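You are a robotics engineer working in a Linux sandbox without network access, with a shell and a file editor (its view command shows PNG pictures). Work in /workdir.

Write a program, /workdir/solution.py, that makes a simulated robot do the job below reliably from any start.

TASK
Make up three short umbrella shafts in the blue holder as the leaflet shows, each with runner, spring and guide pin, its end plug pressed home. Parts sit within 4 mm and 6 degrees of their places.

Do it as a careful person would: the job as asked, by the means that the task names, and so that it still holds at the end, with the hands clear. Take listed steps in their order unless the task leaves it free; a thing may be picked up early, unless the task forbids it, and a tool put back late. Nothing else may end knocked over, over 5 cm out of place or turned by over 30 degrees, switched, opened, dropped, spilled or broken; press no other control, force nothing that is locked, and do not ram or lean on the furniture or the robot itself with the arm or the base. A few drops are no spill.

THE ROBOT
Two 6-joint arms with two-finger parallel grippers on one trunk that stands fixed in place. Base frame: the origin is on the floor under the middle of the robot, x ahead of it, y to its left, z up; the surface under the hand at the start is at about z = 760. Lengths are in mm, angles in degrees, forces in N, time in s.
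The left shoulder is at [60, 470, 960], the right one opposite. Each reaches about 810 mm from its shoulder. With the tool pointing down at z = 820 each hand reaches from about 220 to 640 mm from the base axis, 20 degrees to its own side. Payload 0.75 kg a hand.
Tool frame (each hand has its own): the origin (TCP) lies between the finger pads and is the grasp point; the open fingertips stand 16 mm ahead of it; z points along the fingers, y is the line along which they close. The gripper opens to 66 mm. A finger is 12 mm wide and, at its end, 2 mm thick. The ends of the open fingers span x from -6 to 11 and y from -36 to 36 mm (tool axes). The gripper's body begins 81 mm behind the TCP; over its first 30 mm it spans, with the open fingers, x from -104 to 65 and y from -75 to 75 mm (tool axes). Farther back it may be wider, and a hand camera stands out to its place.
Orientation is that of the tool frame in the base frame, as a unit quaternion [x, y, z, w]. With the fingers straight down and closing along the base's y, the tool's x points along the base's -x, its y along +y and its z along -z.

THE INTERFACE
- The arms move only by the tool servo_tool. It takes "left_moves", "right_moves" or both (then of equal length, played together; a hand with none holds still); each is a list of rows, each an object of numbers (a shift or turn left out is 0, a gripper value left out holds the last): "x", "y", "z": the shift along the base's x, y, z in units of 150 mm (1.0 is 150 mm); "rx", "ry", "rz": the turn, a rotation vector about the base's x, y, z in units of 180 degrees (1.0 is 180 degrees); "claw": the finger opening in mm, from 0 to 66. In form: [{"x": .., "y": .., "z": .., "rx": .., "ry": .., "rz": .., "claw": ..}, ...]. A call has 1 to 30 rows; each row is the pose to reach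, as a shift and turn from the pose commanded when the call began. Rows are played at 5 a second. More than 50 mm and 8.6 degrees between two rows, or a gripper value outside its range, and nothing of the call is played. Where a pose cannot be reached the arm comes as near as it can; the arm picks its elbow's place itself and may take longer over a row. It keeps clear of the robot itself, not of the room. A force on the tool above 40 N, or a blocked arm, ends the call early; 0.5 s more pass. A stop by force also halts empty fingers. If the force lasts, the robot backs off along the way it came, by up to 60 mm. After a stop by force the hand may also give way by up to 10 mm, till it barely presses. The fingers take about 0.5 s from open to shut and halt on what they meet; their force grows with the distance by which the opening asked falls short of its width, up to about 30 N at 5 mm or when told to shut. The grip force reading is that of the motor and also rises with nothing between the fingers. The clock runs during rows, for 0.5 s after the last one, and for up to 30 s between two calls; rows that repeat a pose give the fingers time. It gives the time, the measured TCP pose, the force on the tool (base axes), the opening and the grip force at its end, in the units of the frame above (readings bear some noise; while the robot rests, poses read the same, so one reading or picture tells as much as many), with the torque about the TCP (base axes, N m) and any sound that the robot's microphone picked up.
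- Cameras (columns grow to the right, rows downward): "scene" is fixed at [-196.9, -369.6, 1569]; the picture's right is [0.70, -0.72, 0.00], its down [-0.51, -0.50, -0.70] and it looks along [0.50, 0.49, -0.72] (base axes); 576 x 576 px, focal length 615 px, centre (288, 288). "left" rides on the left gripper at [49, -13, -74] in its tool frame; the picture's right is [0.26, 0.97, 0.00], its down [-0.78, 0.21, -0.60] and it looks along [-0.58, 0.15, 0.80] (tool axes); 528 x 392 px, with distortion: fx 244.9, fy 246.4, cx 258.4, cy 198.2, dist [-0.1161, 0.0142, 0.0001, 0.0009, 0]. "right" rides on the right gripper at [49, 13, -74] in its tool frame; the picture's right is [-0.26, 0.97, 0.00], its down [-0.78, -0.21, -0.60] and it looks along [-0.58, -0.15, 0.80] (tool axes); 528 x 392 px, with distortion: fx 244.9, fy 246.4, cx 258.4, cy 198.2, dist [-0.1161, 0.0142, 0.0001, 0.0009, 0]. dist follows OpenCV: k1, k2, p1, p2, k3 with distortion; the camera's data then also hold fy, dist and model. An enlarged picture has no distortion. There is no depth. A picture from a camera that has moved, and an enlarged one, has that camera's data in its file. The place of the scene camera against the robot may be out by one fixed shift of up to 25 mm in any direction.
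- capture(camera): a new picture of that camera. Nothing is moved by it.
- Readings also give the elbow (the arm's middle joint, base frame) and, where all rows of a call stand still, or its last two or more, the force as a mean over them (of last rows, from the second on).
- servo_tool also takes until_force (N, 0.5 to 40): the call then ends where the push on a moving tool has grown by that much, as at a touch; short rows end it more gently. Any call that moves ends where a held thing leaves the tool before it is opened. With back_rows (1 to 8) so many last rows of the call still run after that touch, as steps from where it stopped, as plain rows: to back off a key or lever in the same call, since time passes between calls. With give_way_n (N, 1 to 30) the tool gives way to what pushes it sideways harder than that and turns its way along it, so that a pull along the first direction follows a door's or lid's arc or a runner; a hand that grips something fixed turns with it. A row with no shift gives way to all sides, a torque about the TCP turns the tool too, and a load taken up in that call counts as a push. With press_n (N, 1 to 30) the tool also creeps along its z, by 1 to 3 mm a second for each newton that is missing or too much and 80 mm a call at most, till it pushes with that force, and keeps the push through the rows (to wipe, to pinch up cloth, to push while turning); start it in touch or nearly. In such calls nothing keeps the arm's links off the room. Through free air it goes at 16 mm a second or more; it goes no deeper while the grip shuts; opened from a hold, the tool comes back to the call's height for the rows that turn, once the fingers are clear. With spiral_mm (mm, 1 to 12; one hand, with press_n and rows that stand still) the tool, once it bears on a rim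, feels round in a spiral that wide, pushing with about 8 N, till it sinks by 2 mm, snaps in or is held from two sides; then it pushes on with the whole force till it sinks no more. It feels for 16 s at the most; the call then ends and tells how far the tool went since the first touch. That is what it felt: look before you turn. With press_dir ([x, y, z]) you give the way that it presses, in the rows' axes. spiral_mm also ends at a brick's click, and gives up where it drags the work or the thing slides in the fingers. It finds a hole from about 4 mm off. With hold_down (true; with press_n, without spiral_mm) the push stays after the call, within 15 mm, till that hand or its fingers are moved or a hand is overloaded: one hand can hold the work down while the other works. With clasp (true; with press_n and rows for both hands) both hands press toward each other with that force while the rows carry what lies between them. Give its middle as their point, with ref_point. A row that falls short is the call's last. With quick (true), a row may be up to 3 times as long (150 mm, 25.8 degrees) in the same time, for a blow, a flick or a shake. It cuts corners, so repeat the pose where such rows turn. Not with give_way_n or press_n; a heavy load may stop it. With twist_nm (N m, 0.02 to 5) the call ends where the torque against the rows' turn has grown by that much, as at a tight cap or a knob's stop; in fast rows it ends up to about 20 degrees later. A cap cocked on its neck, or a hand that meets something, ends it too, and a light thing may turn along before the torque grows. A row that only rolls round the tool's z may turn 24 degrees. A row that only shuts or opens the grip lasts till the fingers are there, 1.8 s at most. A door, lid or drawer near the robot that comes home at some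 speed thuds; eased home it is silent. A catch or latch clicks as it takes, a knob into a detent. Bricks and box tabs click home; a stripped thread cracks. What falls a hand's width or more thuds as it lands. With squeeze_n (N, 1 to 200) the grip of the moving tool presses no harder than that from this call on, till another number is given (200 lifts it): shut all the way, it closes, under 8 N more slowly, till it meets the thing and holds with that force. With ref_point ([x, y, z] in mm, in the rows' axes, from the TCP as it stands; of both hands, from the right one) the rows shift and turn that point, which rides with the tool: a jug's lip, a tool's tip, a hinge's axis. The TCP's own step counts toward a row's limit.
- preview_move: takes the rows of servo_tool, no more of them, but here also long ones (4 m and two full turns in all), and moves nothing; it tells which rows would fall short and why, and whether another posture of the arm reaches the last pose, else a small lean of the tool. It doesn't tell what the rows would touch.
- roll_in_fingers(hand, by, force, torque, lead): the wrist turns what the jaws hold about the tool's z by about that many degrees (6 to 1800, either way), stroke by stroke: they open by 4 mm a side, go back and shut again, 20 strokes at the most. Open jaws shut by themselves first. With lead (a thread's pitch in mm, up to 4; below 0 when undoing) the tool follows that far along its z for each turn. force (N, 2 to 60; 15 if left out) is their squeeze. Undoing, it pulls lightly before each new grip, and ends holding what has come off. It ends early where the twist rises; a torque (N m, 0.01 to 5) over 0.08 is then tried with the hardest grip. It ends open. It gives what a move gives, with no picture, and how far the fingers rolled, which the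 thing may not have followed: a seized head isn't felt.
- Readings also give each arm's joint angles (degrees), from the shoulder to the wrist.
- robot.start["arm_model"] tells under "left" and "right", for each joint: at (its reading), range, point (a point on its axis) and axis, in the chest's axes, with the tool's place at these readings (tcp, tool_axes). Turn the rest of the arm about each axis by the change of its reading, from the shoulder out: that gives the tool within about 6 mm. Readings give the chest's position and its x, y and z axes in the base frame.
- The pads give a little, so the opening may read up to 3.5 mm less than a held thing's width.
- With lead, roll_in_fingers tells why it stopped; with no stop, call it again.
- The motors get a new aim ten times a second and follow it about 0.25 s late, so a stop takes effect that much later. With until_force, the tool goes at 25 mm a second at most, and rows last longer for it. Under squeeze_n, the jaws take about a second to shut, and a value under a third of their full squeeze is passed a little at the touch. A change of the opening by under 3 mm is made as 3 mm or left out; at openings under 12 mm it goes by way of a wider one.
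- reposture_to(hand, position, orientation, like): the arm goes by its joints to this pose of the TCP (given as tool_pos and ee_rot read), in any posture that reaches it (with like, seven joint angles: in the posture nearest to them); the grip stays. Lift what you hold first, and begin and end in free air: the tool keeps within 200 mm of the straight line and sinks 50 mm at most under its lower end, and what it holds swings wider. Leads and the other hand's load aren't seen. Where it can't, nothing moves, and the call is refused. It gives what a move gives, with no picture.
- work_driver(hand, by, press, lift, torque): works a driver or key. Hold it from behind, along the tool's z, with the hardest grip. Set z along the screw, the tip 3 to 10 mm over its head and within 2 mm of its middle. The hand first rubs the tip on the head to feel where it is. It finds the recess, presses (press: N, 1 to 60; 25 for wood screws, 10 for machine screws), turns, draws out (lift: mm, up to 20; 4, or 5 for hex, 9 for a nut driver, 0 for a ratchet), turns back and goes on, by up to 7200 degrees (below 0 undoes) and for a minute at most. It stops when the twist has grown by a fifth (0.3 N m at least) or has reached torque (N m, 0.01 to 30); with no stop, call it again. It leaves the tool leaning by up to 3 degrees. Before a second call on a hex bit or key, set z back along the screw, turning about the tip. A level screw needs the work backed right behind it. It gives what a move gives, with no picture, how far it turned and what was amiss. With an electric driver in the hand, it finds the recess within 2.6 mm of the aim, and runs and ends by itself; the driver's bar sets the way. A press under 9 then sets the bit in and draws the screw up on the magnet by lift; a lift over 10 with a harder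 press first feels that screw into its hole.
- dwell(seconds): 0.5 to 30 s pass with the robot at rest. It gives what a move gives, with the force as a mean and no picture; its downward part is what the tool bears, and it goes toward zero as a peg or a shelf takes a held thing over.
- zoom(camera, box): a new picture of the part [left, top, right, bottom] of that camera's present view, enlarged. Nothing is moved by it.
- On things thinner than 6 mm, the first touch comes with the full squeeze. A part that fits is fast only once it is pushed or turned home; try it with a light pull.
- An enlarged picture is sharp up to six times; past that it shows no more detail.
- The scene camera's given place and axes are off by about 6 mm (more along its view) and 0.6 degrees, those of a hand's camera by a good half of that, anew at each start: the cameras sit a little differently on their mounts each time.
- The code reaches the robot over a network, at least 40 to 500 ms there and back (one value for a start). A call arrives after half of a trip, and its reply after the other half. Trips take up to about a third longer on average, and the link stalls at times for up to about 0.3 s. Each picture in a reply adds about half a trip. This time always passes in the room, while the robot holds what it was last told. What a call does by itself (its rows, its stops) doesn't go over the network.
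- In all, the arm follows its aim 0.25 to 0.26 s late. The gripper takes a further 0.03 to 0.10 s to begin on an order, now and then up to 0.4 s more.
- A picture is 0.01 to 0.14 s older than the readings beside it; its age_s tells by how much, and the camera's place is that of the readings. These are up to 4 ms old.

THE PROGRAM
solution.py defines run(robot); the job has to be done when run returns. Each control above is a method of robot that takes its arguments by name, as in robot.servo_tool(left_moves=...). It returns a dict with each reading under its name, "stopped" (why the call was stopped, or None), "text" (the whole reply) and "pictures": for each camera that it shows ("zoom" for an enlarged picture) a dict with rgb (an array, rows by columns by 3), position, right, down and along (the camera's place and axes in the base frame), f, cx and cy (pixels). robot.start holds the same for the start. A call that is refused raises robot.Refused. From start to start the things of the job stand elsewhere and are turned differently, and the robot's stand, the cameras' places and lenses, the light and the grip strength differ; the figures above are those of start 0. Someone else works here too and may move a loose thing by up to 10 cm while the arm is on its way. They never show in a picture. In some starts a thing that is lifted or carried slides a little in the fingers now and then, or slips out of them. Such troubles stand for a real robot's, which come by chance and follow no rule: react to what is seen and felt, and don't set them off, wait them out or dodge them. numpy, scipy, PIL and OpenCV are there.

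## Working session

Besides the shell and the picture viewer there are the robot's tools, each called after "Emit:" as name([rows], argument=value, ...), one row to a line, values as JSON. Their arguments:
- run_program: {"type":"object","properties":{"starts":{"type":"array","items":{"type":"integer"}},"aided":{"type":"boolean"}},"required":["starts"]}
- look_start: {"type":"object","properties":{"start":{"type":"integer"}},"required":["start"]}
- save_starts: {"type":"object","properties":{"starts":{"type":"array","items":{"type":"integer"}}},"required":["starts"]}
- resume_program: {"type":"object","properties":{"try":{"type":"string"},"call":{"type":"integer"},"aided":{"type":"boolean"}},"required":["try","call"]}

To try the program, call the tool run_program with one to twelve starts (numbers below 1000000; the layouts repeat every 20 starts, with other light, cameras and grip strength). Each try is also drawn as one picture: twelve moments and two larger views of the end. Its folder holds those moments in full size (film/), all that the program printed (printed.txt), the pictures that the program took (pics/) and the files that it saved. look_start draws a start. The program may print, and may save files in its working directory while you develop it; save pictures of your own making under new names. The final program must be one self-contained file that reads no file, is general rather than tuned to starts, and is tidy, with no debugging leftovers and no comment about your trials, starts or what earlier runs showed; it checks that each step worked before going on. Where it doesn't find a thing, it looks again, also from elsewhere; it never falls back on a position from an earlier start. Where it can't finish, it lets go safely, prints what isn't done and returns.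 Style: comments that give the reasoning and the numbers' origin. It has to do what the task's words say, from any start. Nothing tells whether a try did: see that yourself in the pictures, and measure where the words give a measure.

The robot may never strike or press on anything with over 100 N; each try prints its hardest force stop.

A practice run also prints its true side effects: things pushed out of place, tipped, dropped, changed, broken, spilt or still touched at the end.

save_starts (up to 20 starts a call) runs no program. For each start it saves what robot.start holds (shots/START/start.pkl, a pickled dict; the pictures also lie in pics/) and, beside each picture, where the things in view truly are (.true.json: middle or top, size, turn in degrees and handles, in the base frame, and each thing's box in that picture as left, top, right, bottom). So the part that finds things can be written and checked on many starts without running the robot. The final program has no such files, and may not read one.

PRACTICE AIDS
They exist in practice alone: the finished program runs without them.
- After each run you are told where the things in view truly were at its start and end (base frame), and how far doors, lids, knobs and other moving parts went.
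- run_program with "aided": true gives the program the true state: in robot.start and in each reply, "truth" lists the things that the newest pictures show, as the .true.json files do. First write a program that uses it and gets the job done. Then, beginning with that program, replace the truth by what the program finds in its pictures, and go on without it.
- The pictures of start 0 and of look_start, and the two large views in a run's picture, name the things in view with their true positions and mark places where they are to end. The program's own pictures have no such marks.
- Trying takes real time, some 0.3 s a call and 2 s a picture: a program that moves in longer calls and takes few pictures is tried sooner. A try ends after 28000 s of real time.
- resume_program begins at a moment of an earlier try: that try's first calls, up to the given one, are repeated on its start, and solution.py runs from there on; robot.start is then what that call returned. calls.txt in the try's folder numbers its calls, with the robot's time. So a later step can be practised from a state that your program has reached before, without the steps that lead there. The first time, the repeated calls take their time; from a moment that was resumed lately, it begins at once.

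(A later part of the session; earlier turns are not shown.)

```bash
cd /workdir/dev; cat src/50_chart.py src/55_grasp.py
```

```text
# ----------------------------------------------------------- finding things
NEUTRAL, SOOTY, BRIGHT, WIRY, WOODEN = range(5)
# Each part's look in a chart, and the tilts (degrees from upright) in which it can come to rest.
LOOKS = {SHAFT: (SOOTY, [90]), RUNNER: (SOOTY, [0, 0, 84, 180]), PLUG: (BRIGHT, [0, 90, 90, 180]),
         PIN: (BRIGHT, [0, 90]), SPRING: (WIRY, [90])}


def chart_colours(view):
    """How much each pixel has each look, with brightness and hue judged against the bench's."""
    light, neutral = view.rgb.mean(-1), view.classes[..., BLACK]
    warm = 1 - np.maximum(neutral, view.classes[..., BLUE])
    bench = warm >= warm.mean()
    light = light / np.median(light[bench])
    r, g, b = np.moveaxis(cv2.GaussianBlur(view.rgb, (0, 0), 1.5), -1, 0)
    yellow = (g - b) / np.maximum(r - b + 3, 1)

    def soft(image):    # over about a third of a spring's pitch
        return cv2.GaussianBlur(image, (0, 0), 1.3 * view.f / view.T[2, 3])

    return np.dstack([neutral, neutral * ramp(light, 1.1, 0.85), neutral * ramp(light, 0.75, 1.0),
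                      ramp(soft(np.abs(soft(view.tone) - view.tone).mean(-1)), 2, 6) * ramp(soft(neutral), 0, 0.3),
                      warm * ramp(yellow - np.percentile(yellow[bench], 35), 0.06, 0.16)]).astype(np.float32)


class Chart:
    """Space above the bench in 2 mm cells, and how well all views agree that a cell is filled
    with something of each look. Glare moves from view to view and so drops out."""
    CELL, LOW, SIZE = 2.0, np.array([-230.0, -440, 1]), (200, 440, 33)

    def __init__(self, views, screens):
        """Screens are tall things, behind which a view tells nothing."""
        total = np.zeros(self.SIZE[::-1] + (6,), np.float32)
        for view in views:
            eye = view.T[:3, 3]
            u, v = (np.arange(2, n, 4.0) for n in view.size)
            rays = unit(vec(u - view.centre[0], v[:, None] - view.centre[1], view.f)) @ view.T[:3, :3].T
            ground = eye + rays * eye[2] / np.maximum(-rays[..., 2:], 0.1)
            clear = view.shows(ground) & (rays[..., 2] < -0.45)
            for screen in screens:
                clear &= ~screen.hides(ground, eye)
            clear = cv2.resize(cv2.erode(clear.astype(np.float32), None), tuple(view.size))[..., None]
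            doubts = np.dstack([(1 - chart_colours(view)) ** 2 * clear, clear])
            K = np.array([[view.f, 0, view.centre[0]], [0, view.f, view.centre[1]], [0, 0, 1]]) @ view.T[:3, :3].T
            for level in range(self.SIZE[2]):
                H = K @ np.c_[np.eye(3)[:, :2] * self.CELL, self.LOW + level * self.CELL * UP - eye]
                total[level] += cv2.warpPerspective(doubts, H, self.SIZE[:2], flags=cv2.INTER_LINEAR | cv2.WARP_INVERSE_MAP)
        doubt, count = total.T[:5], total.T[5]
        self.filled = np.where(count > 1.5, 1 - np.sqrt(doubt / np.maximum(count, 1)), -1)    # -1 is unseen

    def drop_wide_patches(self):
        """Whatever is neutral over 44 mm (the floor, the pile of umbrellas) is no part. Returns its cells."""
        disc = cv2.getStructuringElement(cv2.MORPH_ELLIPSE, (23, 23))
        wide = cv2.morphologyEx(np.ascontiguousarray(np.abs(self.filled[NEUTRAL]) > 0.4, np.uint8), cv2.MORPH_OPEN, disc)
        self.filled[:, wide > 0] = -1
        return wide

    def erase(self, thing, margin):
        """Empties the cells that a known thing accounts for."""
        corners = (apply(thing.T, thing.shape.corners) - self.LOW) / self.CELL
        low, high = (np.clip(c, 0, self.SIZE).astype(int) for c in (corners.min(0) - margin, corners.max(0) + margin + 1))
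        cells = np.stack(grid(*map(np.arange, low, high)))
        self.filled[:, *cells[:, thing.away(self.LOW + cells.T * self.CELL) < margin]] = 0

    def best_match(self, shape, look, tilts=None):
        """The score (up to 1) and pose at which a shape's inside is fullest and the shell around it
        emptiest: the best of many random poses, bred on. With no tilts it stands on the bench."""
        filled, (inside, shell) = self.filled[look], template(shape)
        cells = np.argwhere((filled > 0.6) & (cv2.blur(np.abs(filled), (21, 21)) < (0.65 if tilts else 0.9)))
        if not len(cells):
            return 0.0, np.eye(4)

        def read(T, X):
            at = np.rint((apply(T, X) - self.LOW) / self.CELL).astype(int)
            return filled[*np.clip(at, 0, np.array(self.SIZE) - 1).T].T * (at[..., 2] >= 0)

        def score(T):
            around = read(T, shell)
            afloat = ramp(apply(T, shape.corners)[..., 2].min(1), 22, 34)    # no rack is higher than 24
            return np.maximum(read(T, inside), 0).mean(1) - np.where(around < 0, 0.7, around).mean(1) - afloat

        n, middle = 5000, inside.mean(0)
        back, reach = pose(np.eye(3), -middle), norm(inside - middle).max()
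        yaw = RNG.uniform(-1, 1, n) * (0.25 if shape is LEAFLET else np.pi)    # the leaflet faces the robot
        T = (pose(turn(2, yaw) @ turn(1, RNG.choice(tilts or [0], n) * DEG), self.LOW + RNG.choice(cells, n) * self.CELL)
             @ pose(np.eye(3), middle - RNG.choice(inside, n)))
        free = np.array([1, 1, 1, 1 / reach, 1 / reach, 1 / reach])
        if not tilts:
            T[:, 2, 3], free[2:5] = middle[2], 0
        for width in np.geomspace(8, 0.6, 16):
            T = T[np.argsort(-score(T @ back))[:30]]
            changes = RNG.standard_normal((300, 6)) * (RNG.random((300, 6)) < 0.5) * free * width
            T = np.concatenate([T, np.repeat(T, 10, 0) @ nudged(np.eye(4), changes)])
        scores = score(T @ back)
        return scores.max(), T[scores.argmax()] @ back


@functools.cache
def template(shape):
    """Points inside a shape, and points in a shell around it."""
    if shape is LEAFLET:    # along the two sides of its foot that meet at the near corner
        s, depth = np.linspace(0, 1, 60), RNG.uniform(1, 7, 60)
        return [np.vstack([vec(d, 200 * s, 1), vec(120 * s, d, 1)]) for d in (depth, -depth)]
    X = RNG.uniform(shape.corners[0] - 7, shape.corners[-1] + 7, (60000, 3))
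    X = X[(RNG.random(len(X)) < 0.3) | (X[:, 2] < 8) | (X[:, 2] > shape.length - 8)]    # the ends tell most
    away = shape.away(X)
    return X[away < -0.5][:120], X[(away > 2) & (away < 7)][:160]


def levelled(T):
    """A part's pose, turned about its own axis till its y is level: a shaft lies flat side up."""
    axis = T[:3, 2]
    return pose(facing(np.arctan2(axis[1], axis[0]), -np.arcsin(axis[2].clip(-1, 1))), T[:3, 3])


def end_for_end(shape):
    return pose(turn(1, np.pi), shape.length * UP)


def fit_either_way(shape, T, views, others, slides=(0,)):
    """Fits a part that may also lie the other way round, or so much farther along its axis."""
    def fitted(start):
        fit = fit_shape(shape, levelled(start), [3, 3, 3] + [min(0.3, 8 / shape.length)] * 3, views, others)
        return fit._replace(T=levelled(fit.T))

    first = fitted(T)
    ways = [first.T] + ([] if shape is SPRING else [first.T @ end_for_end(shape)])
    if shape is PLUG:    # its head alone looks much the same either way up
        ways.append(shifted(ways[1], 7 * first.T[:3, 2]))
    return max([first] + [fitted(shifted(way, way[:3, 2] * s)) for way in ways for s in slides], key=lambda fit: fit.support)


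def find_parts(chart, views, shape, count, others):
    """The parts of one kind that a chart and the edges in its views bear out best, at most `count`."""
    found, kept = [], chart.filled.copy()
    for _ in range(count + 2):
        score, T = chart.best_match(shape, *LOOKS[shape])
        if score < 0.3:
            break
        chart.erase(Thing(shape, T), 4)
        fit = fit_either_way(shape, T, [view for view in views if view.shows(T[None, :3, 3])[0]], others)
        part, share = Thing(shape, fit.T), fit.share
        chart.erase(part, 5)
        part.merit = (float(score), share)  # DEV
        if share > (0.15 if shape is SPRING else 0.22) and all(norm(part.middle - p.middle) > 12 for _, p in found):
            found.append((2 * score + share, part))
    chart.filled = kept
    LOG(kind='found', name=shape.name, found=[(p.merit, p.T) for _, p in found])  # DEV
    return [part for _, part in sorted(found, key=lambda f: -f[0])[:count]]


def rack_under(parts):
    """The rack in which like parts sit side by side; the surest part comes first."""
    middles = np.array([part.middle for part in parts if norm(part.middle - parts[0].middle) < 100])
    row = np.linalg.svd(middles - middles.mean(0))[2][0] if parts[0].shape is PIN else parts[0].T[:3, 1]
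    return Thing(RACKS[parts[0].shape], pose(turn(2, np.arctan2(row[1], row[0])), middles.mean(0) * [1, 1, 0]))


# ------------------------------------------------------------------ grasps
# A hold is a part's pose in the tool frame. Its slant is the angle by which the
# hand dips while the part is upright, and leans while the part lies flat.
Grip = collections.namedtuple("Grip", "low high width slant depth rests")
# Where along a part the pads go (long parts are taken near their centre of mass), its width there, the best
# slant, how far it is led onto or into its place, and the tilts in which it may be set down, with their costs.
GRIPS = {SHAFT: Grip(56, 72, 13, 38, 28, {92: 4}), RUNNER: Grip(23.7, 32, 27.8, 50, 102, {0: 0, 84: 1, 180: 5}),
         SPRING: Grip(60, 76, 8.6, 38, 57, {90: 4}), PIN: Grip(45, 52, 9.1, 50, 38, {87: 4}),
         PLUG: Grip(8.7, 20, 18.1, 45, 8.7, {90: 0, 180: 5})}
NARROW_ENDS = {RUNNER: 22, PLUG: 9.6}    # widths by which these can be taken just to move them
PAD = np.array([4.0, 0, 11])    # the middle of the pads' ends, in the tool frame
LIFT = 34.0      # straight up, which draws a pin 14 mm clear of its block
APPROACH = 18.0  # so far above its place, a part is handed over from free to close moves
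Plan = collections.namedtuple("Plan", "cost arm part T opening width", defaults=[None] * 5)


def best_of(plans):
    return min(plans, key=lambda plan: plan.cost, default=Plan(np.inf))


def holds(grip, slant, point=PAD):
    """Holds with the middle of the part's grip at this point of the tool, and how firm each is (up to 1)."""
    H = pose(turn(1, -np.pi / 2 - slant), point) @ pose(np.eye(3), -(grip.low + grip.high) / 2 * UP)
    x, _, z = np.moveaxis(apply(H, vec(0, 0, np.linspace(grip.low, grip.high, 9))), -1, 0)
    back = 16.5 - z    # the pad widens from the fingertip as FINGER has it
    within = np.min([back, 0.92 * (x + 1.8 + 0.43 * back), 0.95 * (8.7 + 0.32 * back - x)], 0)
    return H, ramp(within, 0.7, 3.5).mean(-1)


def cheapest(legs, cost, opening, obstacles, least, ample):
    """The cost and index of the best candidate. Each leg is an arm with the candidates' tool poses and
    the heights it passes above them. Tight joints and less than ample room add to the given costs."""
    postures = []
    for arm, T, heights in legs:
        q = arm.chain.joints(shifted(T[:, None], vec(0, 0, heights)))
        slack = joint_room(q).min(1)
        # A nearly straight wrist shakes more.
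        cost = cost + ramp(slack, 8 * DEG, 0) + 0.5 * ramp(q[..., 4].min(1), 55 * DEG, 20 * DEG)
        cost[(slack < 1.5 * DEG) | (np.abs(np.diff(q, axis=1)).max((1, 2)) > 1)] = np.inf
        cost[np.min([lowest(solid, T) for solid in PALM + fingers(round(opening))], 0) + min(heights) < least] = np.inf
        postures += [(arm, each) for each in q.swapaxes(0, 1)]
    total, cloud = np.full(len(cost), np.inf), Cloud([thing.skin() for thing in obstacles])
    for batch in np.array_split(np.argsort(cost), len(cost) // 60 + 1):
        batch = batch[cost[batch] < total.min()]
        room = np.full(len(batch), FAR)
        for arm, q in postures:
            if len(batch):
                room = np.minimum(room, arm.close_room(q[batch], opening, cloud, obstacles, ample))
                batch, room = batch[room > least], room[room > least]
        total[batch] = cost[batch] + 2 * ramp(room, ample, least) ** 2
    return total.min(), total.argmin()


def placing(arm, part, hold, mouth, obstacles):
    """The best tool pose that has the part upright, its lower end at the mouth, with room to lead it down."""
    grip = GRIPS[part.shape]
    T = pose(turn(2, np.arange(-180, 180, 4) * DEG), mouth) @ inv(hold)
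    apart = [t for t in obstacles if t.shape is HOLDER or (t is not part and norm((t.middle - mouth)[:2]) > 8)]
    cost = along_the_row(mouth - (T @ arm.camera)[:, :3, 3])
    cost, best = cheapest([(arm, T, np.linspace(-grip.depth, APPROACH, 5))], cost, grip.width + 14, apart, 3, 16)
    return Plan(cost, arm, part, T[best], grip.width + 14)


def laying(arm, part, hold, taker, obstacles):
    """The best tool pose at which to set the part down on the bench for the taker to get a good hold of it."""
    n, shape, grip = 5000, part.shape, GRIPS[part.shape]
    obstacles = [thing for thing in obstacles if thing is not part]
    tilt, cost = RNG.choice(list(grip.rests.items()), n).T
    P = pose(turn(2, RNG.uniform(-np.pi, np.pi, n)) @ turn(1, tilt * DEG), RNG.uniform([-145, -150, 0], [-70, 150, 0], (n, 3)))
    P = P @ pose(np.eye(3), -shape.length / 2 * UP)
    P[:, 2, 3] -= np.min([lowest(solid, P) for solid in shape.solids], 0)
    axis = apply(P, vec(0, 0, np.linspace(0, shape.length, int(shape.length / 15) + 2)))
    free = np.min([thing.away(axis).min(1) for thing in obstacles] + [axis[..., 0].min(1) - BENCH_EDGE], 0) - grip.width / 2
    cost = np.where(free > 6, cost + 2 * ramp(free, 35, 6), np.inf)
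    T = P @ inv(unspun(hold))
    spin = pose(turn(2, RNG.uniform(-np.pi, np.pi, n) * (tilt % 180 == 0)), np.zeros(3))
    then = P @ spin @ inv(holds(grip, np.where(tilt == 180, -140, 36) * DEG)[0])
    cost, best = cheapest([(arm, T, [2, LIFT]), (taker, then, [6, LIFT])], cost, grip.width + 10, obstacles, 0, 4)
    return Plan(cost, arm, part, T[best], grip.width + 10)


def unspun(hold):
    """A hold, turned about the part's own axis till it is as holds() has it."""
    z = hold[:3, 2]
    x = unit(np.cross([0, 1, 0], z))
    x *= np.sign(x[2])
    return pose(np.c_[x, np.cross(z, x), z], hold[:3, 3])


def grasping(arm, part, grip, slants, then, obstacles):
    """The best grasp with one of these slants (degrees); then(hold) is the cost of what follows."""
    n, slants = 12000, np.radians(slants)
    from_above = np.abs(np.arcsin(np.sin(slants)) - np.arcsin(part.T[2, 2].clip(-1, 1))) < 80 * DEG
    later = np.array([then(hold) if able else np.inf for hold, able in zip(holds(grip, slants)[0], from_above)])
    if np.isinf(later).all():
        return Plan(np.inf)
    pick = RNG.choice(np.flatnonzero(np.isfinite(later)), n)
    H, firm = holds(grip, slants[pick], vec(RNG.uniform(-2, 9, n), 0, RNG.uniform(7, 16, n)))
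    # The pads close nearly level, and on a shaft's flats.
    scatter = 0.06 if part.shape is SHAFT else 0.25 + 3 * part.T[2, 2] ** 4
    about = np.pi * RNG.integers(2, size=n) + RNG.normal(0, scatter, n) * RNG.random(n)
    ends = np.array([np.eye(4), end_for_end(SPRING)])[RNG.integers(2 if part.shape is SPRING else 1, size=n)]
    T = part.T @ ends @ pose(turn(2, about), np.zeros(3)) @ inv(H)
    cost = np.where(firm > 0.35, later[pick] + 3 * (1 - firm) + 2 * np.abs(T[:, 2, 1]), np.inf)
    obstacles, plans = [thing for thing in obstacles if thing is not part], []
    for spare, dear in ((10, 0), (6, 0.6)):
        total, best = cheapest([(arm, T, [0, LIFT / 3, LIFT])], cost + dear, grip.width + spare, obstacles, 0.6, 4)
        plans.append(Plan(total, arm, part, T[best], grip.width + spare, grip.width))
    return best_of(plans)


def slant_of(hold):
    return np.degrees(np.arctan2(-hold[2, 2], -hold[0, 2]))


def fitting_cost(arm, part, mouth, obstacles, hold):
    return placing(arm, part, hold, mouth, obstacles).cost + ((slant_of(hold) - GRIPS[part.shape].slant) / 20) ** 2


def shifting_grasp(arm, part, taker, later):
    """The best grasp with which to lay the part out afresh, given the obstacles that there will be later."""
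    grips = [GRIPS[part.shape]]
    if part.shape in NARROW_ENDS:
        grips.append(grips[0]._replace(low=0, high=7, width=NARROW_ENDS[part.shape]))
    return best_of(grasping(arm, part, grip, [-147, -140, -110, -80, -50, -20, 0, 20, 40, 55, 70, 85, 110, 160, 180],
                            lambda hold: laying(arm, part, hold, taker, later).cost + 0.5 * k, arm.things)
                   for k, grip in enumerate(grips))


def direct_grasp(arm, part, mouth, obstacles):
    """The best grasp with which this arm can also lead the part into the mouth."""
    return grasping(arm, part, GRIPS[part.shape], [15, 22, 28, 34, 40, 46, 54, 62, 70, 78],
                    functools.partial(fitting_cost, arm, part, mouth, obstacles), obstacles)
```

```bash
cd /workdir/dev; cat src/60_handle.py
```

```text
# ---------------------------------------------------------------- handling

def surroundings(thing, margin, low=0.0, high=None):
    """The corners of a box round a stretch of a part's axis."""
    high = thing.shape.length if high is None else high
    reach = thing.shape.corners[-1, 0] + margin
    return apply(thing.T, vec(*grid([-reach, reach], [-reach, reach], [low - margin, high + margin])))


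def plainly_seen(shape, share):
    return share > (0.25 if shape is SPRING else 0.4)


def locate(arm, part):
    """Measures a loose part from two sides at close range; False if it is not there."""
    views, others = [], arm.obstacles([part])
    for _ in range(2):
        arm.face(apply(part.T, vec(0, 0, np.linspace(0, part.shape.length, 8))), (150, 230), (42, 85), [v.T for v in views], [part])
        views.append(View(arm, surroundings(part, 14)))
    fit = fit_either_way(part.shape, part.T, views, others, (-12, -6, 0, 6, 12) if part.shape.length > 100 else (-4, 0, 4))
    if fit.share < 0.75 and part.shape in NARROW_ENDS:    # from afar, a stubby part's direction can be mistaken
        ways = pose(facing(*np.radians([[0, 45, 90, 135, 0], [0, 0, 0, 0, 90]])), part.middle)
        fit = max([fit] + [fit_either_way(part.shape, shifted(T, -T[:3, 2] * part.shape.length / 2), views, others)
                           for T in ways], key=lambda fit: fit.support)
    LOGFIT('locate', part, views, fit, others)  # DEV
    part.T = fit.T
    return plainly_seen(part.shape, fit.share)


def pick(plan):
    """Takes a part up as planned."""
    _, arm, part, T, opening, width = plan
    arm.other.park()
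    arm.go([arm.chain.joints(shifted(T, LIFT * UP))], claw=opening)
    # A last look takes out the arm's error in this posture, and shows whether the part has been moved meanwhile.
    view = View(arm, surroundings(part, 8))
    fit = fit_shape(part.shape, part.T, [1, 1, 0.5] + [0.5 / part.shape.length] * 3, [view], arm.obstacles([part]), (3, 1.5, 0.8))
    LOGFIT('last', part, [view], fit, arm.obstacles([part]))  # DEV
    if not plainly_seen(part.shape, 1.5 * fit.share):
        raise Trouble(f"the {part.shape.name} is no longer where it was")
    T, part.T = fit.T @ inv(part.T) @ T, fit.T
    arm.glide(shifted(T, 8 * UP))
    arm.glide(T, step=3, touching=True)
    arm.settle(T, PAD, np.r_[1.3, 1.3, 1.3, [3 * DEG] * 3], tries=5, touching=True)
    arm.grip(0)
    hold = inv(arm.T) @ part.T
    LOG(kind='grasp', name=part.shape.name, off=gap(arm.T, T), opening=arm.opening, hold=hold)  # DEV
    if hold[0, 2] > 0 and part.shape is SPRING:
        hold = hold @ end_for_end(SPRING)
    # The pads draw the part into the plane between them.
    hold = pose(rot(swing(hold[:3, 2], hold[:3, 2] * [1, 0, 1])) @ hold[:3, :3], hold[:3, 3] * [1, 0, 1])
    arm.held, arm.hold, arm.pinch = part, hold, arm.opening
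    if not -5 < arm.opening - width < 2:    # the pads give by up to 3.5 mm
        let_go(arm, opening, UP * LIFT)
        raise Trouble(f"the fingers did not close on the {part.shape.name}")
    carry(arm, shifted(arm.T, LIFT * UP))


def gripping(arm):
    return arm.opening > arm.pinch / 3


def carry(arm, T, **options):
    if not (arm.glide(T, **options) and gripping(arm)):
        raise Trouble(f"the {arm.held.shape.name} did not come along")


def let_go(arm, opening, away):
    arm.held.T = levelled(arm.T @ arm.hold)
    arm.held = None
    arm.grip(opening)
    arm.glide(shifted(arm.T, away), touching=True)


def set_down(arm, taker, obstacles):
    plan = laying(arm, arm.held, arm.hold, taker, obstacles)
    if np.isinf(plan.cost):
        raise Trouble(f"no place to set the {arm.held.shape.name} down")
    arm.go([arm.chain.joints(shifted(plan.T, LIFT * UP))])
    carry(arm, shifted(plan.T, 7 * UP))
    carry(arm, shifted(plan.T, -1.5 * UP), step=2, touching=True)    # a little too far, so that it touches
    let_go(arm, plan.opening, UP * LIFT)


class Fitting:
    """Leads a held part into a socket, or into or over a standing shaft.

    There is about 1 mm of play, no more than a single move scatters. So both hands' cameras
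    measure part and mouth together, the hand hovers until its readings have them in line,
    and it then tries a short, light poke, again and again if need be.
    """
    HOVER, POKE = 3.0, 6.0
    TOLERANCE = np.r_[0.45, 0.45, 1.8, 1.5 * DEG, 1.5 * DEG, 8 * DEG]

    def __init__(self, arm, socket, shaft):
        self.arm, self.part, self.shape = arm, arm.held, arm.held.shape
        self.target = shaft or Thing(HOLDER, np.eye(4))
        self.seat = pose(np.eye(3), SHAFT.length * UP if shaft else socket + SOCKET_TOP * UP)

    @property
    def mouth(self):
        return self.target.T @ self.seat

    def offset(self):
        """Where the part's axis passes the mouth, and how far its lower end is above it."""
        T = inv(self.mouth) @ self.arm.T @ self.arm.hold
        return T[:2, 3] - T[:2, 2] * min(T[2, 3], 0), T[2, 3]

    def lined_up(self, height):
        """The nearest tool pose that has the part on the mouth's axis, so far above it."""
        T, axis = self.arm.T @ self.arm.hold, self.mouth[:3, 2]
        return pose(rot(swing(T[:3, 2], axis)) @ T[:3, :3], self.mouth[:3, 3] + height * axis) @ inv(self.arm.hold)

    def approach(self):
        arm = self.arm
        self.plan = placing(arm, self.part, arm.hold, self.mouth[:3, 3], arm.things)
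        if np.isinf(self.plan.cost):
            raise Trouble(f"the {self.shape.name} cannot be fitted as it is held")
        arm.go([arm.chain.joints(shifted(self.plan.T, APPROACH * UP))])

    def post_observer(self):
        """The other hand looks on from the side, clear of where this one will go."""
        arm, depth = self.arm, GRIPS[self.shape].depth
        arm.intended = list(arm.chain.joints(shifted(self.plan.T, np.array([0 * UP, -depth * UP, self.retreat() - depth * UP]))))
        try:
            arm.other.face(self.mouth[:3, 3] + vec(0, 0, [1, 6, 12, 20]), (120, 220), (16, 42),
                           [arm.T @ arm.camera], [self.target] + arm.things[:1])
        finally:
            arm.intended = []

    def measure(self, doubt):
        """Fits the mouth and the part to a picture by each hand; their poses may be off by so many mm.
        Tells how far off the part was, or infinity unless both pictures show both."""
        arm, part, target = self.arm, self.part, self.target
        part.T = arm.T @ arm.hold
        around = np.vstack([surroundings(part, 3 + 2 * doubt, 0, min(self.shape.length, 50)),
                            apply(self.mouth, vec(*grid([-18, 18], [-18, 18], [-20, 0])))])
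        views = [View(hand, around) for hand in (arm, arm.other)]
        others = [arm] + [t for t in arm.obstacles([target]) if t.shape in (SHAFT, RUNNER)]
        reaches = [reach for reach in (7, 4) if reach < 2.5 * doubt] + [2, 1, 0.6]
        spread = [1e-3] * 3 + [1e-5] * 3 if target.shape is HOLDER else [0.3] * 3 + [0.004 * doubt] * 2 + [0.2]
        before = target.T  # DEV
        spins = np.radians([0, 15, -15] if target.shape is SHAFT and doubt > 2 else [0])
        mouth = max((fit_shape(target.shape, T, spread, views, others + [part], reaches[-4:])
                     for T in target.T @ pose(turn(2, spins), np.zeros(3))), key=lambda fit: fit.support)
        LOGFIT('target', target, views, mouth, others + [part])  # DEV
        target.T = mouth.T
        for view, shift in zip(views, mouth.shifts):
            view.T = shifted(view.T, -shift)
        lean = doubt / (GRIPS[self.shape].high + 10)
        held = fit_shape(self.shape, part.T, [doubt] * 3 + [lean, lean, 0.01], views, others + [target], reaches)
        LOGFIT('held', part, views, held, others + [target])  # DEV
        moved = gap(held.T, part.T)
        part.T, arm.hold = held.T, inv(arm.T) @ held.T
        SAY('   v%d' % views[0].id, SHARES(mouth), SHARES(held), 'moved', moved[:3], moved[3:5] / DEG, 'mouth', (self.mouth - before @ self.seat)[:3, 3], 'off', *self.offset())  # DEV
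        sure = all(hits.sum() > 10 and hits.mean() > 0.25 for hits in mouth.hits + held.hits)
        return norm(moved[:3]) if sure else np.inf

    def take_aim(self):
        """Measures until two looks agree; if they do not, from another side."""
        for attempt in range(9):
            if attempt % 3 == 0:
                self.post_observer()
                self.measure(4)
            carry(self.arm, self.lined_up(2 * self.HOVER))
            if self.measure(2.5) < 1.5:
                return
        raise Trouble(f"the {self.shape.name} is not seen clearly enough in the hand")

    def poke(self):
        """One try; tells whether the part has entered."""
        arm, tip = self.arm, self.arm.hold[:3, 3]
        ok = arm.settle(self.lined_up(self.HOVER), tip, self.TOLERANCE)
        SAY('   settled', ok, *self.offset())  # DEV
        arm.follow([arm.q + arm.best_step(self.lined_up(-self.POKE), tip, self.TOLERANCE * [1, 1, 0.5, 1, 1, 1])[1]], touching=True)
        SAY('   poked', *self.offset())  # DEV
        if not gripping(arm):
            raise Trouble(f"the {self.shape.name} slipped")
        if self.measure(1.5) > 1.5:
            self.measure(4)
        aside, height = self.offset()
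        if height < -2.5 and norm(aside) < 3:
            return True
        carry(arm, shifted(arm.T, UP * (self.HOVER + 1 - height)), touching=True)
        return False

    def enter(self):
        for _ in range(3):
            self.take_aim()
            if any(self.poke() for _ in range(5)):
                return
        raise Trouble(f"the {self.shape.name} does not go in")

    def lead(self):
        """Goes down in short stages, as the soft arm presses with about 1 N for each mm that it is held up."""
        arm, depth, snags = self.arm, GRIPS[self.shape].depth, 0
        while (height := self.offset()[1]) > (2.5 if snags < 2 else 7) - depth:
            goal = max(height - 15, -depth)
            carry(arm, self.lined_up(goal), step=3, touching=True)
            SAY('   led', *self.offset(), arm.force)  # DEV
            if self.offset()[1] > (height + goal) / 2:    # at a ledge in the runner, or on the spring's end
                snags += 1
                if snags > 8:
                    raise Trouble(f"the {self.shape.name} sticks")
                if self.offset()[1] > 7 - depth:
                    carry(arm, shifted(self.lined_up(self.offset()[1] + 3), RNG.normal(0, 0.2 * snags, 3)), touching=True)

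    def withdraw(self):
        if gripping(self.arm) and norm(self.offset()[0]) < 12:
            carry(self.arm, shifted(self.arm.T, UP * (APPROACH - self.offset()[1])), step=3, touching=True)

    def push(self):
        arm = self.arm
        for force in (5, 10, 15, 20, 25, 30, 35):
            q = arm.chain.joints(self.lined_up(self.offset()[1]))
            ok = arm.follow(np.linspace(arm.q, q + arm.yielding(q, -force * UP), 5)[1:], touching=True)
            SAY('   push', force, ok, *self.offset(), arm.force, arm.opening)
            if not ok: break
            self.measure(1.5)
        arm.follow([arm.q], touching=True)
        self.measure(1.5)

    def retreat(self):
        return 10 * UP - 26 * unit(self.plan.T[:3, 2] * [1, 1, 0])

    def leave(self):
        let_go(self.arm, self.plan.opening, self.retreat())
```

```bash
cd /workdir/dev; cat src/70_job.py; cat x5.py build.py devlog.py ed.py
```

```text
# --------------------------------------------------------------------- the job
# Middles of the patches of bench, 170 x 240 mm each, in which parts are looked for.
TILES = [(-105, 230), (-110, 20), (30, 20), (-10, -190), (-105, -220)]
OUTER_TILES = [(-100, -100), (-100, 130), (100, 60), (-100, 340), (-80, -340)]
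AWKWARD = 2.6    # a part whose best grasp costs more than this may be better laid out afresh first


class Job:
    def __init__(self, robot):
        self.things = [Thing(HOLDER, np.eye(4))]
        self.arms = left, right = [Worker(robot, side, self.things) for side in ("left", "right")]
        left.other, right.other = right, left
        self.fitted = [{} for _ in SOCKETS]    # for each socket, its parts by their shape
        self.missed = np.zeros(3)              # where a part was last missed

    def keep_out(self, *solids):
        self.things.append(Thing(Shape("keep-out", None, solids, 15), np.eye(4)))
        return self.things[-1]

    def loose(self, shape):
        return [t for t in self.things if t.shape is shape and all(t is not parts.get(shape) for parts in self.fitted)]

    def start(self):
        """Calibrates both arms and charts the bench. Until then they keep out of where anything may be."""
        left, right = self.arms
        leaflet = Thing(LEAFLET, pose(np.eye(3), [-45, 115, 0]))
        self.things.append(leaflet)
        unknown = self.keep_out(box([-180, 40], [-400, 330], [0, 35]), box([-20, 50], [-290, -140], [0, 56]))
        self.keep_out(box([60, 400], [-600, -10], [0, 48]))    # the pile of umbrellas behind the holder
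        for arm in self.arms:
            arm.sweep(arm.parked[0])
        calibrate(right)
        right.park()
        left.shoulder = left.shoulder + right.chain.errors[:3]
        left.chain = Chain(left.shoulder)
        calibrate(left)
        LOGFRAME(left, right)  # DEV
        # The robot keeps its hands off its own platform, up to 110 mm ahead of the shoulders and as far below them.
        a, b = left.chain.base[:3, 3], right.chain.base[:3, 3]
        self.keep_out(box([40, 110], [-600, 600], [-200, -108])).T = pose(rot(swing([0, 1, 0], a - b)), (a + b) / 2)

        views = [view for tile in TILES for view in self.photograph(tile)]
        chart = Chart(views, [])
        score, T = chart.best_match(LEAFLET, NEUTRAL)
        if score > 0.3:
            leaflet.T = fit_shape(LEAFLET, T, [4, 8, 0.1, 1e-3, 1e-3, 0.03], views, reaches=(10, 6, 3, 1.5)).T
        chart.drop_wide_patches()
        seen = self.things[:2]
        for thing in seen:
            chart.erase(thing, 1)
        for shape in LOOKS:
            parts = find_parts(chart, views, shape, 3, seen)
            parts += [rack_under(parts)] if shape in RACKS and parts else []
            for part in parts:
                chart.erase(part, 5 if part.shape is shape else 3)
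            seen += parts
        score, T = chart.best_match(PLUG_BLOCK, WOODEN)
        self.things += seen[2:] + [Thing(PLUG_BLOCK, T)] * int(score > 0.35)
        self.things.remove(unknown)

    def nearest_arm(self, place):
        """The leaflet is in the left arm's way to the back."""
        return self.arms[0 if place[1] > (40 if place[0] > 0 else 0) else 1]

    def photograph(self, tile):
        """Three views of a patch of the bench, from different sides."""
        arm = self.nearest_arm(tile)
        points = vec(*grid(tile[0] + np.linspace(-85, 85, 3), tile[1] + np.linspace(-120, 120, 4), [20]))
        middle, views = points.mean(0), []
        arm.other.park()
        for _ in range(3):
            q, eye = arm.viewpoints(points, (250, 380), (46, 88), count=8000, share=0.9, subject=self.things)
            sight = unit(eye - middle)
            cost = arm.travel(q) / 1000 + norm(eye - middle) / 300 + np.arccos(sight[:, 2]) * (1 if views else 3)
            cost -= 3 * np.min([norm(sight - unit(view.T[:3, 3] - middle)) for view in views], 0, initial=0.55)
            arm.go_best(q, cost, 25)
            views.append(View(arm, points))
            LOG(kind='tag', view=views[-1].id, tag='survey')  # DEV
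        return views

    def mouth(self, shape, k):
        return SOCKETS[k] + UP * (SOCKET_TOP if shape is SHAFT else PLATE_TOP + SHAFT.length)

    def with_shafts(self):
        """The things on the bench, and the shafts as they will stand."""
        return self.things + [Thing(SHAFT, pose(np.eye(3), s + PLATE_TOP * UP)) for s in SOCKETS]

    def search(self, shape):
        """Looks for a part that has been moved, has fallen or was not found, first near where it was missed."""
        near = np.clip(self.missed[:2], [-110, -300], [60, 300])
        for tile in [near] + 2 * sorted(TILES + OUTER_TILES, key=lambda tile: norm(tile - near)):
            with contextlib.suppress(NoWay):
                views = self.photograph(tile)
                known = [thing for thing in self.things if thing.shape.name != "keep-out"]
                chart = Chart(views, [])
                chart.drop_wide_patches()
                for thing in known:
                    chart.erase(thing, 4 if thing.shape in GRIPS else 1)
                for part in find_parts(chart, views, shape, 2, known):
                    if locate(views[0].arm, part) and all(norm(part.middle - t.middle) > 8 for t in known if t.shape in GRIPS):
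                        SAY('found', shape.name, part.middle, part.T[:3, 2])  # DEV
                        return self.things.append(part)
        raise Missing(f"a {shape.name} is nowhere to be seen")

    def forget(self, part, place):
        self.things.remove(part)
        self.missed = place

    def present(self, part, k, obstacles, arm):
        """Has a close look at a part and, if it lies awkwardly for socket k, lays it out afresh. Gives its grasp."""
        mouth, later = self.mouth(part.shape, k), self.with_shafts()
        for _ in range(4):
            arm.other.park()
            if not locate(arm, part):
                self.forget(part, part.middle)
                raise Trouble(f"a {part.shape.name} is not where it was last seen")
            grasp = best_of(direct_grasp(hand, part, mouth, obstacles) for hand in self.arms)
            SAY('present', part.shape.name, k, part.middle, part.T[:3, 2], grasp.cost, grasp.arm and grasp.arm.side)  # DEV
            if grasp.cost < AWKWARD:
                return grasp
            good = holds(GRIPS[part.shape], 36 * DEG)[0]
            taker = best_of(placing(hand, part, good, mouth, later) for hand in self.arms).arm
            shift = best_of(shifting_grasp(hand, part, taker, later) for hand in self.arms)
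            SAY('  shift', shift.cost)  # DEV
            if grasp.cost < shift.cost + 1.5:    # handling it twice has its risks too
                return grasp
            if np.isfinite(shift.cost):
                arm = shift.arm
                pick(shift)
                set_down(arm, taker, later)
        raise Trouble(f"no good hold of a {part.shape.name} was found")

    def prepare(self):
        """Lays out runners and plugs that lie awkwardly, while no shaft stands in the way."""
        for shape in (RUNNER, PLUG):
            done = []

            def step():
                self.complete(shape)
                later = [t for t in self.with_shafts() if shape is RUNNER or t.shape is not RUNNER]
                for part in self.loose(shape):
                    if part not in done:
                        done.append(part)
                        if all(direct_grasp(arm, part, self.mouth(shape, 1), later).cost > AWKWARD for arm in self.arms):
                            self.present(part, 1, later, self.nearest_arm(part.middle))

            self.persist(step)

    def complete(self, shape):
        """Sees to it that the places of all parts of this kind are known."""
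        while len(self.loose(shape)) < sum(shape not in parts for parts in self.fitted):
            self.search(shape)

    def fetch(self, shape, k):
        """Picks up the handiest part for socket k, and gives the arm that holds it."""
        self.complete(shape)
        parts = RNG.permutation(self.loose(shape))
        rough = best_of(direct_grasp(arm, part, self.mouth(shape, k), self.things) for part in parts for arm in self.arms)
        part, arm = (rough.part, rough.arm) if np.isfinite(rough.cost) else (parts[0], self.nearest_arm(parts[0].middle))
        grasp = self.present(part, k, self.things, arm)
        pick(grasp)
        return grasp.arm

    def fit(self, shape, k):
        arm = self.fetch(shape, k)
        part, fitting = arm.held, Fitting(arm, SOCKETS[k], self.fitted[k].get(SHAFT))
        fitting.approach()
        try:
            fitting.enter()
            fitting.push() if shape is PLUG else fitting.lead()
        except Trouble:
            fitting.withdraw()
            raise
        fitting.leave()
        for hand in self.arms: LOG(kind='tag', tag='after '+shape.name, view=View(hand, apply(fitting.mouth, vec(*grid([-25, 25], [-25, 25], [-110 if shape is RUNNER else -25, 30])))).id)  # DEV
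        self.fitted[k][shape] = part
        if shape is SHAFT:
            part.T = pose(np.eye(3), SOCKETS[k] + PLATE_TOP * UP)
        if shape in (SPRING, PIN):
            self.things.remove(part)
        if shape in (SPRING, PIN) or (shape is RUNNER and k == 1):
            arm.other.park()
            m = fitting.mouth[:3, 3]
            q, eye = arm.viewpoints(m + circle(8, 4), (125, 190), (74, 88), 8000, subject=[fitting.target])
            with contextlib.suppress(NoWay):
                arm.go_best(q, norm(eye - m) / 200 + arm.travel(q) / 1500)
                LOG(kind='tag', tag='peek '+shape.name, view=View(arm, m + circle(12, 4)).id, T=fitting.target.T)

    def empty_hands(self):
        for arm in self.arms:
            if arm.held:
                arm.grip(0)
                if gripping(arm):
                    arm.other.park()
                    set_down(arm, arm, self.things)
                else:
                    self.forget(arm.held, arm.T[:3, 3])
                    arm.held = None

    def persist(self, step, *arguments):
        """Takes a step, again and again from its beginning if something goes wrong."""
        for attempts_left in reversed(range(8)):
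            try:
                self.empty_hands()
                SAVE(self)  # DEV
                return step(*arguments)
            except Trouble as trouble:
                SAY('TROUBLE', trouble)  # DEV
                if isinstance(trouble, Missing) or not attempts_left:
                    raise
                print(f"Trying again: {trouble}.")


def run(robot):
    import traceback
    LOG(kind='start', start={k: v for k, v in robot.start.items() if k != 'pictures'})
    try:
        job = Job(robot); job.start(); SAY('started')
        job.prepare()
        for shape in GRIPS:
            for k in range(3):
                job.persist(job.fit, shape, k)
    except Exception as e:
        SAY(traceback.format_exc()); print('END', _NC[0], repr(e))
import glob,sys,re
# build.py final | dev [extra files]
files=sorted(glob.glob('/workdir/dev/src/*.py'))
parts=[open(f).read() for f in files]
lib=parts[0]+open('/workdir/dev/devlog.py').read()+''.join(parts[1:])
open('/workdir/dev/lib.py','w').write(lib)
if len(sys.argv)>1:
    if sys.argv[1]=='final':
        s=''.join(l for l in ''.join(parts).splitlines(True) if '# DEV' not in l).rstrip()+'\n'
    else: s=lib+''.join(open(f).read() for f in sys.argv[2:])
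    compile(s,'solution.py','exec'); open('/workdir/solution.py','w').write(s)
# DEV logging
import pickle as _pk, time as _tm
_LOGF = [None]; _NV = [0]
def LOG(**k):
    if _LOGF[0] is None: _LOGF[0] = open('log.pkl', 'wb')
    _pk.dump(k, _LOGF[0]); _LOGF[0].flush()
def LOGVIEW(v):
    v.id = _NV[0]; _NV[0] += 1; _NC[0] += 1
    p = dict(v.picture); p['rgb'] = cv2.imencode('.png', p['rgb'])[1].tobytes()
    LOG(kind='view', id=v.id, side=v.arm.side, q=v.q, opening=v.opening, tool=v.tool, T=v.T, picture=p, camera=v.arm.camera,
        other=(v.arm.other.T, v.arm.other.opening, v.arm.other.q), errors=v.arm.chain.errors, mount=v.arm.mount)


def LOGMOVE(a, start, path, steps, reply, touching):
    _NC[0] += 1
    for l in reply['text'].splitlines():
        if any(k in l for k in ('sound', 'hear', 'thud', 'click', 'left the')): print('SOUND', _NC[0], l)
    LOG(kind='move', side=a.side, start=start, path=path, rows=steps, q=a.q, reply=reply, aim=a.aim, lag=a.lag.copy(), touching=touching, T=a.T, want=a.chain.tool(path[-1]), claw=a.claw, hold=a.hold, call=_NC[0])
_NC = [0]


_T0 = _tm.time()
def SAY(*a):
    f = lambda x: np.array2string(np.asarray(x, float), precision=1, suppress_small=True, floatmode='fixed', separator=',').replace(' ', '') if isinstance(x, (np.ndarray, float, np.floating)) else str(x)
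    with open('say.txt', 'a') as o: o.write('%d %ds ' % (_NC[0], _tm.time() - _T0) + ' '.join(map(f, a)) + '\n')
def LOGFRAME(L, R):
    a, b = L.chain.base[:3, 3], R.chain.base[:3, 3]
    Rz = turn(2, np.arctan2(-(a - b)[0], (a - b)[1])); LOG(kind='frame', W=pose(Rz, ((a + b) / 2) * [1, 1, 0] - Rz @ [60, 0, 760]))
def SAVE(job):
    parts = list(job.things) + [p for f in job.fitted for p in f.values() if p not in job.things]
    LOG(kind='state', call=_NC[0], nv=_NV[0], n=len(job.things), things=[(t.shape.name, [s.corners for s in t.shape.solids], t.T) for t in parts],
        fitted=[[parts.index(p) for p in f.values()] for f in job.fitted],
        arms=[dict({k: v for k, v in a.__dict__.items() if k in ('mount', 'shoulder', 'lag', 'lag_cover', 'aim', 'claw', 'hold', 'q', 'opening')}, errors=a.chain.errors,
                   lens={k: v for k, v in a.lens.items() if k != 'rgb'}, held=parts.index(a.held) if a.held else None) for a in job.arms])


def SHARES(fit): return '/'.join('%d' % (100 * h.mean()) if len(h) else '-' for h in fit.hits)
def LOGFIT(what, part, views, fit, others):
    near = [o for o in others if not isinstance(o, Thing) or (o.shape.name != 'keep-out' and o.away(part.middle) < 150)]
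    LOG(kind='fit', what=what, name=part.shape.name, views=[v.id for v in views], cams=[v.T for v in views], before=part.T, T=fit.T, share=fit.share, shares=SHARES(fit), shifts=fit.shifts, info=fit.info,
        others=[[(s.corners, o.T) for s in o.shape.solids] if isinstance(o, Thing) else [(s.corners, T) for s, T in o.bodies(o.q)] for o in near], sides=[getattr(o, 'side', None) for o in near])


def sub(p,*pairs):
    p='/workdir/dev/'+p if '/' in p or p.startswith('x') or p.startswith('t') else __import__('glob').glob('/workdir/dev/src/'+p+'*')[0]
    s=open(p).read()
    for a,b in zip(pairs[::2],pairs[1::2]):
        assert s.count(a)==1,(p,s.count(a),a)
        s=s.replace(a,b)
    open(p,'w').write(s)
def cut(p,a,b,new):
    p=__import__('glob').glob('/workdir/dev/src/'+p+'*')[0]; s=open(p).read()
    assert s.count(a)==1,(p,s.count(a),a)
    i=s.index(a); j=s.index(b,i+1) if b else len(s)
    open(p,'w').write(s[:i]+new+s[j:])
```

```bash
cd /workdir/dev; cat off.py; cat sv.py; cat t12.py; cat t19.py; cat t20.py
```

```text
import os; os.environ['OMP_NUM_THREADS']=os.environ['OPENBLAS_NUM_THREADS']='1'
import subprocess,sys; subprocess.run([sys.executable,'/workdir/dev/build.py'],check=True)
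import lib, pickle, glob, types, time, json
from lib import *
from PIL import Image
lib.LOG=lambda **k:None
np.set_printoptions(precision=2,suppress=True,linewidth=220)
def rundir(r): return glob.glob(f'/workdir/runs/{int(r):03d}_*')[0]
def load(r):
    out=[]
    with open(rundir(r)+'/log.pkl','rb') as f:
        while True:
            try: out.append(pickle.load(f))
            except EOFError: return out
LENS={h:p for h,p in pickle.load(open('/workdir/shots/0/start.pkl','rb'))['pictures'].items()}
def mkview(e):
    v=View.__new__(View); v.arm=types.SimpleNamespace(camera=e['camera'],side=e['side'],lens=LENS[e['side']]); v.q=e['q']; v.opening=e['opening']; v.tool=e['tool']; v.T=e['T']; v.id=e['id']; v.e=e
    p=dict(e['picture']); p['rgb']=cv2.imdecode(np.frombuffer(p['rgb'],np.uint8),1); v.load(p); return v
def views(L): return [e for e in L if e['kind']=='view']
def canvas(v,k=1,gamma=1):
    im=v.picture['rgb']
    if gamma!=1: im=(255*(im/255.)**gamma).astype(np.uint8)
    im=cv2.resize(im,None,fx=k,fy=k,interpolation=cv2.INTER_CUBIC); cv2.putText(im,str(v.id),(4,16),0,.5,(255,255,0),1); return im
def dots(im,v,X,col=(0,255,0),r=0):
    k=im.shape[1]/v.size[0]
    for u in (v.project(np.asarray(X,float))+.5)*k-.5:
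        if np.abs(u).max()<5000: cv2.circle(im,tuple(np.round(u).astype(int).tolist()),r,col,-1)
    return im
def outline(im,v,shape,T,col=(0,255,0),r=0):
    X=apply(T,shape.edges(apply(inv(T),[v.T[:3,3]])[0])[0]); return dots(im,v,X[v.shows(X)],col,r)
def mont(ims,n,name='/tmp/a.png'):
    h=max(i.shape[0] for i in ims);w=max(i.shape[1] for i in ims)
    M=np.zeros((h*((len(ims)+n-1)//n),w*min(n,len(ims)),3),np.uint8)
    for k,i in enumerate(ims):
        if i.ndim==2: i=np.repeat(np.clip(i*255,0,255).astype(np.uint8)[...,None],3,2)
        M[k//n*h:k//n*h+i.shape[0],k%n*w:k%n*w+i.shape[1]]=i
    Image.fromarray(M).save(name)
def rundir(r):
    r=str(r).split('_'); return sorted(glob.glob(f'/workdir/runs/{int(r[0]):03d}_start'+(r[1] if len(r)>1 else '*')))[0]
def tagged(L,*tags):
    V={e['id']:e for e in views(L)}; return [mkview(V[e['view']]) for e in L if e['kind']=='tag' and e['tag'] in tags]
def small(im,k): return cv2.resize(im,None,fx=k,fy=k,interpolation=cv2.INTER_AREA)
def rect(v,T,ax,val,ur,vr,k,step=10,gamma=.6):
    """rectify on plane axis ax=val of frame T; u,v = the remaining axes"""
    o=[i for i in range(3) if i!=ax]
    us=np.arange(ur[0]*k,ur[1]*k,np.sign(ur[1]-ur[0]))/k; vs=np.arange(vr[0]*k,vr[1]*k,np.sign(vr[1]-vr[0]))/k
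    X=np.zeros((len(vs),len(us),3)); X[...,ax]=val; X[...,o[0]]=us; X[...,o[1]]=vs[:,None]
    X=X@T[:3,:3].T+T[:3,3]
    im=sample(v.picture['rgb'].astype(np.float32),v.project(X))*v.frames(X)[...,None]; im=(255*(im/255)**gamma).astype(np.uint8).copy()
    for i,u in enumerate(us):
        if abs(u/step-round(u/step))<1e-6: im[::4,i]=(0,255,255) if u else (255,0,0); cv2.putText(im,'%g'%u,(i-8,12),0,.35,(255,255,0),1)
    for i,u in enumerate(vs):
        if abs(u/step-round(u/step))<1e-6: im[i,::4]=(0,255,255) if u else (255,0,0); cv2.putText(im,'%g'%u,(0,i+3),0,.35,(255,255,0),1)
    return im
SURV=['14_20','14_21','14_22','7_3','14_24','14_25','14_26','14_27','14_28','14_30','14_31','7_12']
def truth(L):
    W=[e for e in L if e['kind']=='frame'][0]['W']; return [(t['name'] if 'name' in t else t,apply(W,[t['centre']])[0]) for t in L[0]['start']['truth']]
def offarms(L,things):
    A=[]
    for side in ('left','right'):
        a=Worker.__new__(Worker); c=[e for e in L if e['kind']=='calib' and e['side']==side][-1]; v=[e for e in views(L) if e['side']==side][-1]
        a.side=side; a.sign=1 if side=='right' else -1; a.chain=Chain(c['shoulder'],c['errors']); a.mount=v['mount']; a.lens=LENS[side]; a.things=things; a.held=a.hold=None; a.opening=66; a.q=np.radians([a.sign*15,-20,105,0,70,0]); A.append(a)
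    A[0].other,A[1].other=A[::-1]; return A
SHAPES=[HOLDER,LEAFLET,SHAFT,RUNNER,SPRING,PIN,PLUG,PLUG_BLOCK]+list(RACKS.values())
def offthings(r): return [Thing([s for s in SHAPES if s.name==n and np.allclose(s.corners,c,atol=1.5)][0],T) for n,c,T in pickle.load(open(f'/tmp/things_{r}.pkl','rb'))]
def restore(e):
    job=Job.__new__(Job); P=[]
    for n,sol,T in e['things']:
        c=[s for s in SHAPES if s.name==n and (n not in('rest','block') or np.allclose(np.ptp(s.solids[0].corners,axis=0),np.ptp(sol[0],axis=0),atol=1))]
        P.append(Thing(c[0] if c else Shape(n,None,[Solid(x) for x in sol],15),T))
    job.things=P[:e['n']]; job.fitted=[{P[i].shape:P[i] for i in f} for f in e['fitted']]; job.arms=[]; job.missed=np.zeros(3)
    for side,d in zip(('left','right'),e['arms']):
        a=Worker.__new__(Worker); a.__dict__.update(d); a.side=side; a.sign=1 if side=='right' else -1; a.chain=Chain(d['shoulder'],d['errors']); a.nominal=Chain(np.array([60.,-470*a.sign,960]))
        a.lens=LENS[side]; a.things=job.things; a.held=None if d['held'] is None else P[d['held']]; a.intended=[]; a.parked=np.radians([[a.sign*w,-20,105,0,70,0] for w in (15,0,30)]); job.arms.append(a)
    job.arms[0].other,job.arms[1].other=job.arms[::-1]; return job
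def states(L): return [e for e in L if e['kind']=='state']
# sv.py run ids... : montage of views with the fitted outlines ; options: k=scale n=cols raw
from off import *
L=load(sys.argv[1]); opt=dict(a.split('=') for a in sys.argv[2:] if '=' in a); ids=[]
for a in sys.argv[2:]:
    if '=' in a: continue
    ids+=list(range(int(a.split('-')[0]),int(a.split('-')[-1])+1))
V={e['id']:e for e in views(L)}; ims=[]; S={s.name:s for s in SHAPES}
for i in ids:
    v=mkview(V[i]); im=canvas(v,float(opt.get('k',.75)),float(opt.get('g',.7)))
    if 'raw' not in opt:
      for e in L:
        if e['kind']=='fit' and i in e['views'] and e['name'] in S: outline(im,v,S[e['name']],e['T'],(255,0,255) if e['what']=='target' else (0,255,0))
    ims.append(im)
mont(ims,int(opt.get('n',4)))
from off import *
class Hid:
    def __init__(s,l): s.l=[(Solid(c),T) for c,T in l]
    def hides(s,X,eye): return np.any([so.crossed((X-T[:3,3])@T[:3,:3],(eye-T[:3,3])@T[:3,:3]) for so,T in s.l],0)
def refit(L,e,V=None):
    V=V or {x['id']:x for x in views(L)}
    vs=[mkview(V[i]) for i in e['views']]; oth=[Hid(o) for o in e['others']]
    for v,c in zip(vs,e['cams']):
        v.T=c
        for o,s in zip(oth,e['sides']):
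            if s==v.arm.side: o.__dict__.update(v.arm.__dict__); v.arm=o
    return vs,oth
if __name__=='__main__':
  for r in (20,21,23,24,25,28,30,31):
    L=load(f'19_{r}'); V={x['id']:x for x in views(L)}
    for e in L:
        if e['kind']=='fit' and e['name']=='runner' and e['what']=='last': print('\n',r,e['views'],'tilt on bench',e['T'][:2,2]/DEG,end=' '); last=e
        if e['kind']=='grasp' and e['name']=='runner': print('open %.1f slant %.1f :'%(e['opening'],slant_of(e['hold'])),end=' ')
        if e['kind']=='fit' and e['name']=='runner' and e['what']=='held':
            h=inv(V[e['views'][0]]['tool'])@e['T']; print('%.1f/%.1f'%(slant_of(h),h[1,2]/DEG),end=' ')
from t13 import *
S={s.name:s for s in SHAPES}; ims=[]; R=collections.defaultdict(list)
for r in [f'19_{r}' for r in (20,21,23,24,25,30)]:
    L=load(r); V={x['id']:x for x in views(L)}; pend=[]
    for e in L:
        if e['kind']=='fit' and e['what']=='target': tg=e
        if e['kind']=='fit' and e['what']=='held': hd=e
        if e['kind']=='tag' and e['tag'].startswith('after'):
            v=mkview(V[e['view']]); own=v.arm.side==V[tg['views'][0]]['side']; shape=S[e['tag'][6:]]
            if shape is SHAFT: m=pose(np.eye(3),SOCKETS[norm(SOCKETS-hd['T'][:3,3]).argmin()]+36*UP); tt=Thing(HOLDER,np.eye(4))
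            else: m=tg['T']@pose(np.eye(3),150*UP); tt=Thing(SHAFT,tg['T'])
            Rr=rot(swing(hd['T'][:3,2],m[:3,2]))@hd['T'][:3,:3]; out=[]; im=canvas(v,.42,.6)
            for h in {SHAFT:[-28,-24,-20],RUNNER:[-102,-98,-90],SPRING:[-50,-100],PIN:[-45,-34,-17],PLUG:[-8.7,-7.3]}[shape]:
                f=fit_shape(shape,pose(Rr,m[:3,3]+h*m[:3,2]),[1,1,1,.01,.01,.01],[v],[tt],(3,1.5,.8)); out+=[f.share,(inv(m)@f.T)[2,3]]
                if len(out)==2: outline(im,v,shape,f.T)
            R[shape.name,own].append(out)
            if r=='19_20' and own or r=='19_23' and own and shape in (SPRING,PIN): ims.append(im)
for k,x in R.items(): print(k,len(x)); print(np.percentile(x,[0,50,100],axis=0))
mont(ims,7)
from off import *
R=collections.defaultdict(list)
for r in sys.argv[1:]:
    for e in load(r):
        if e['kind']=='fit' and e['what'] in('locate','last','rest'): R[e['what'],e['name']].append((min(int(s) if s!='-' else 0 for s in e['shares'].split('/')),f"{r.split('_')[1]}v{e['views'][0]}:{e['shares']}"))
for k in sorted(R): x=sorted(R[k]); print(k,len(x),'med',x[len(x)//2][0],' '.join(s for _,s in x[:5]))
```

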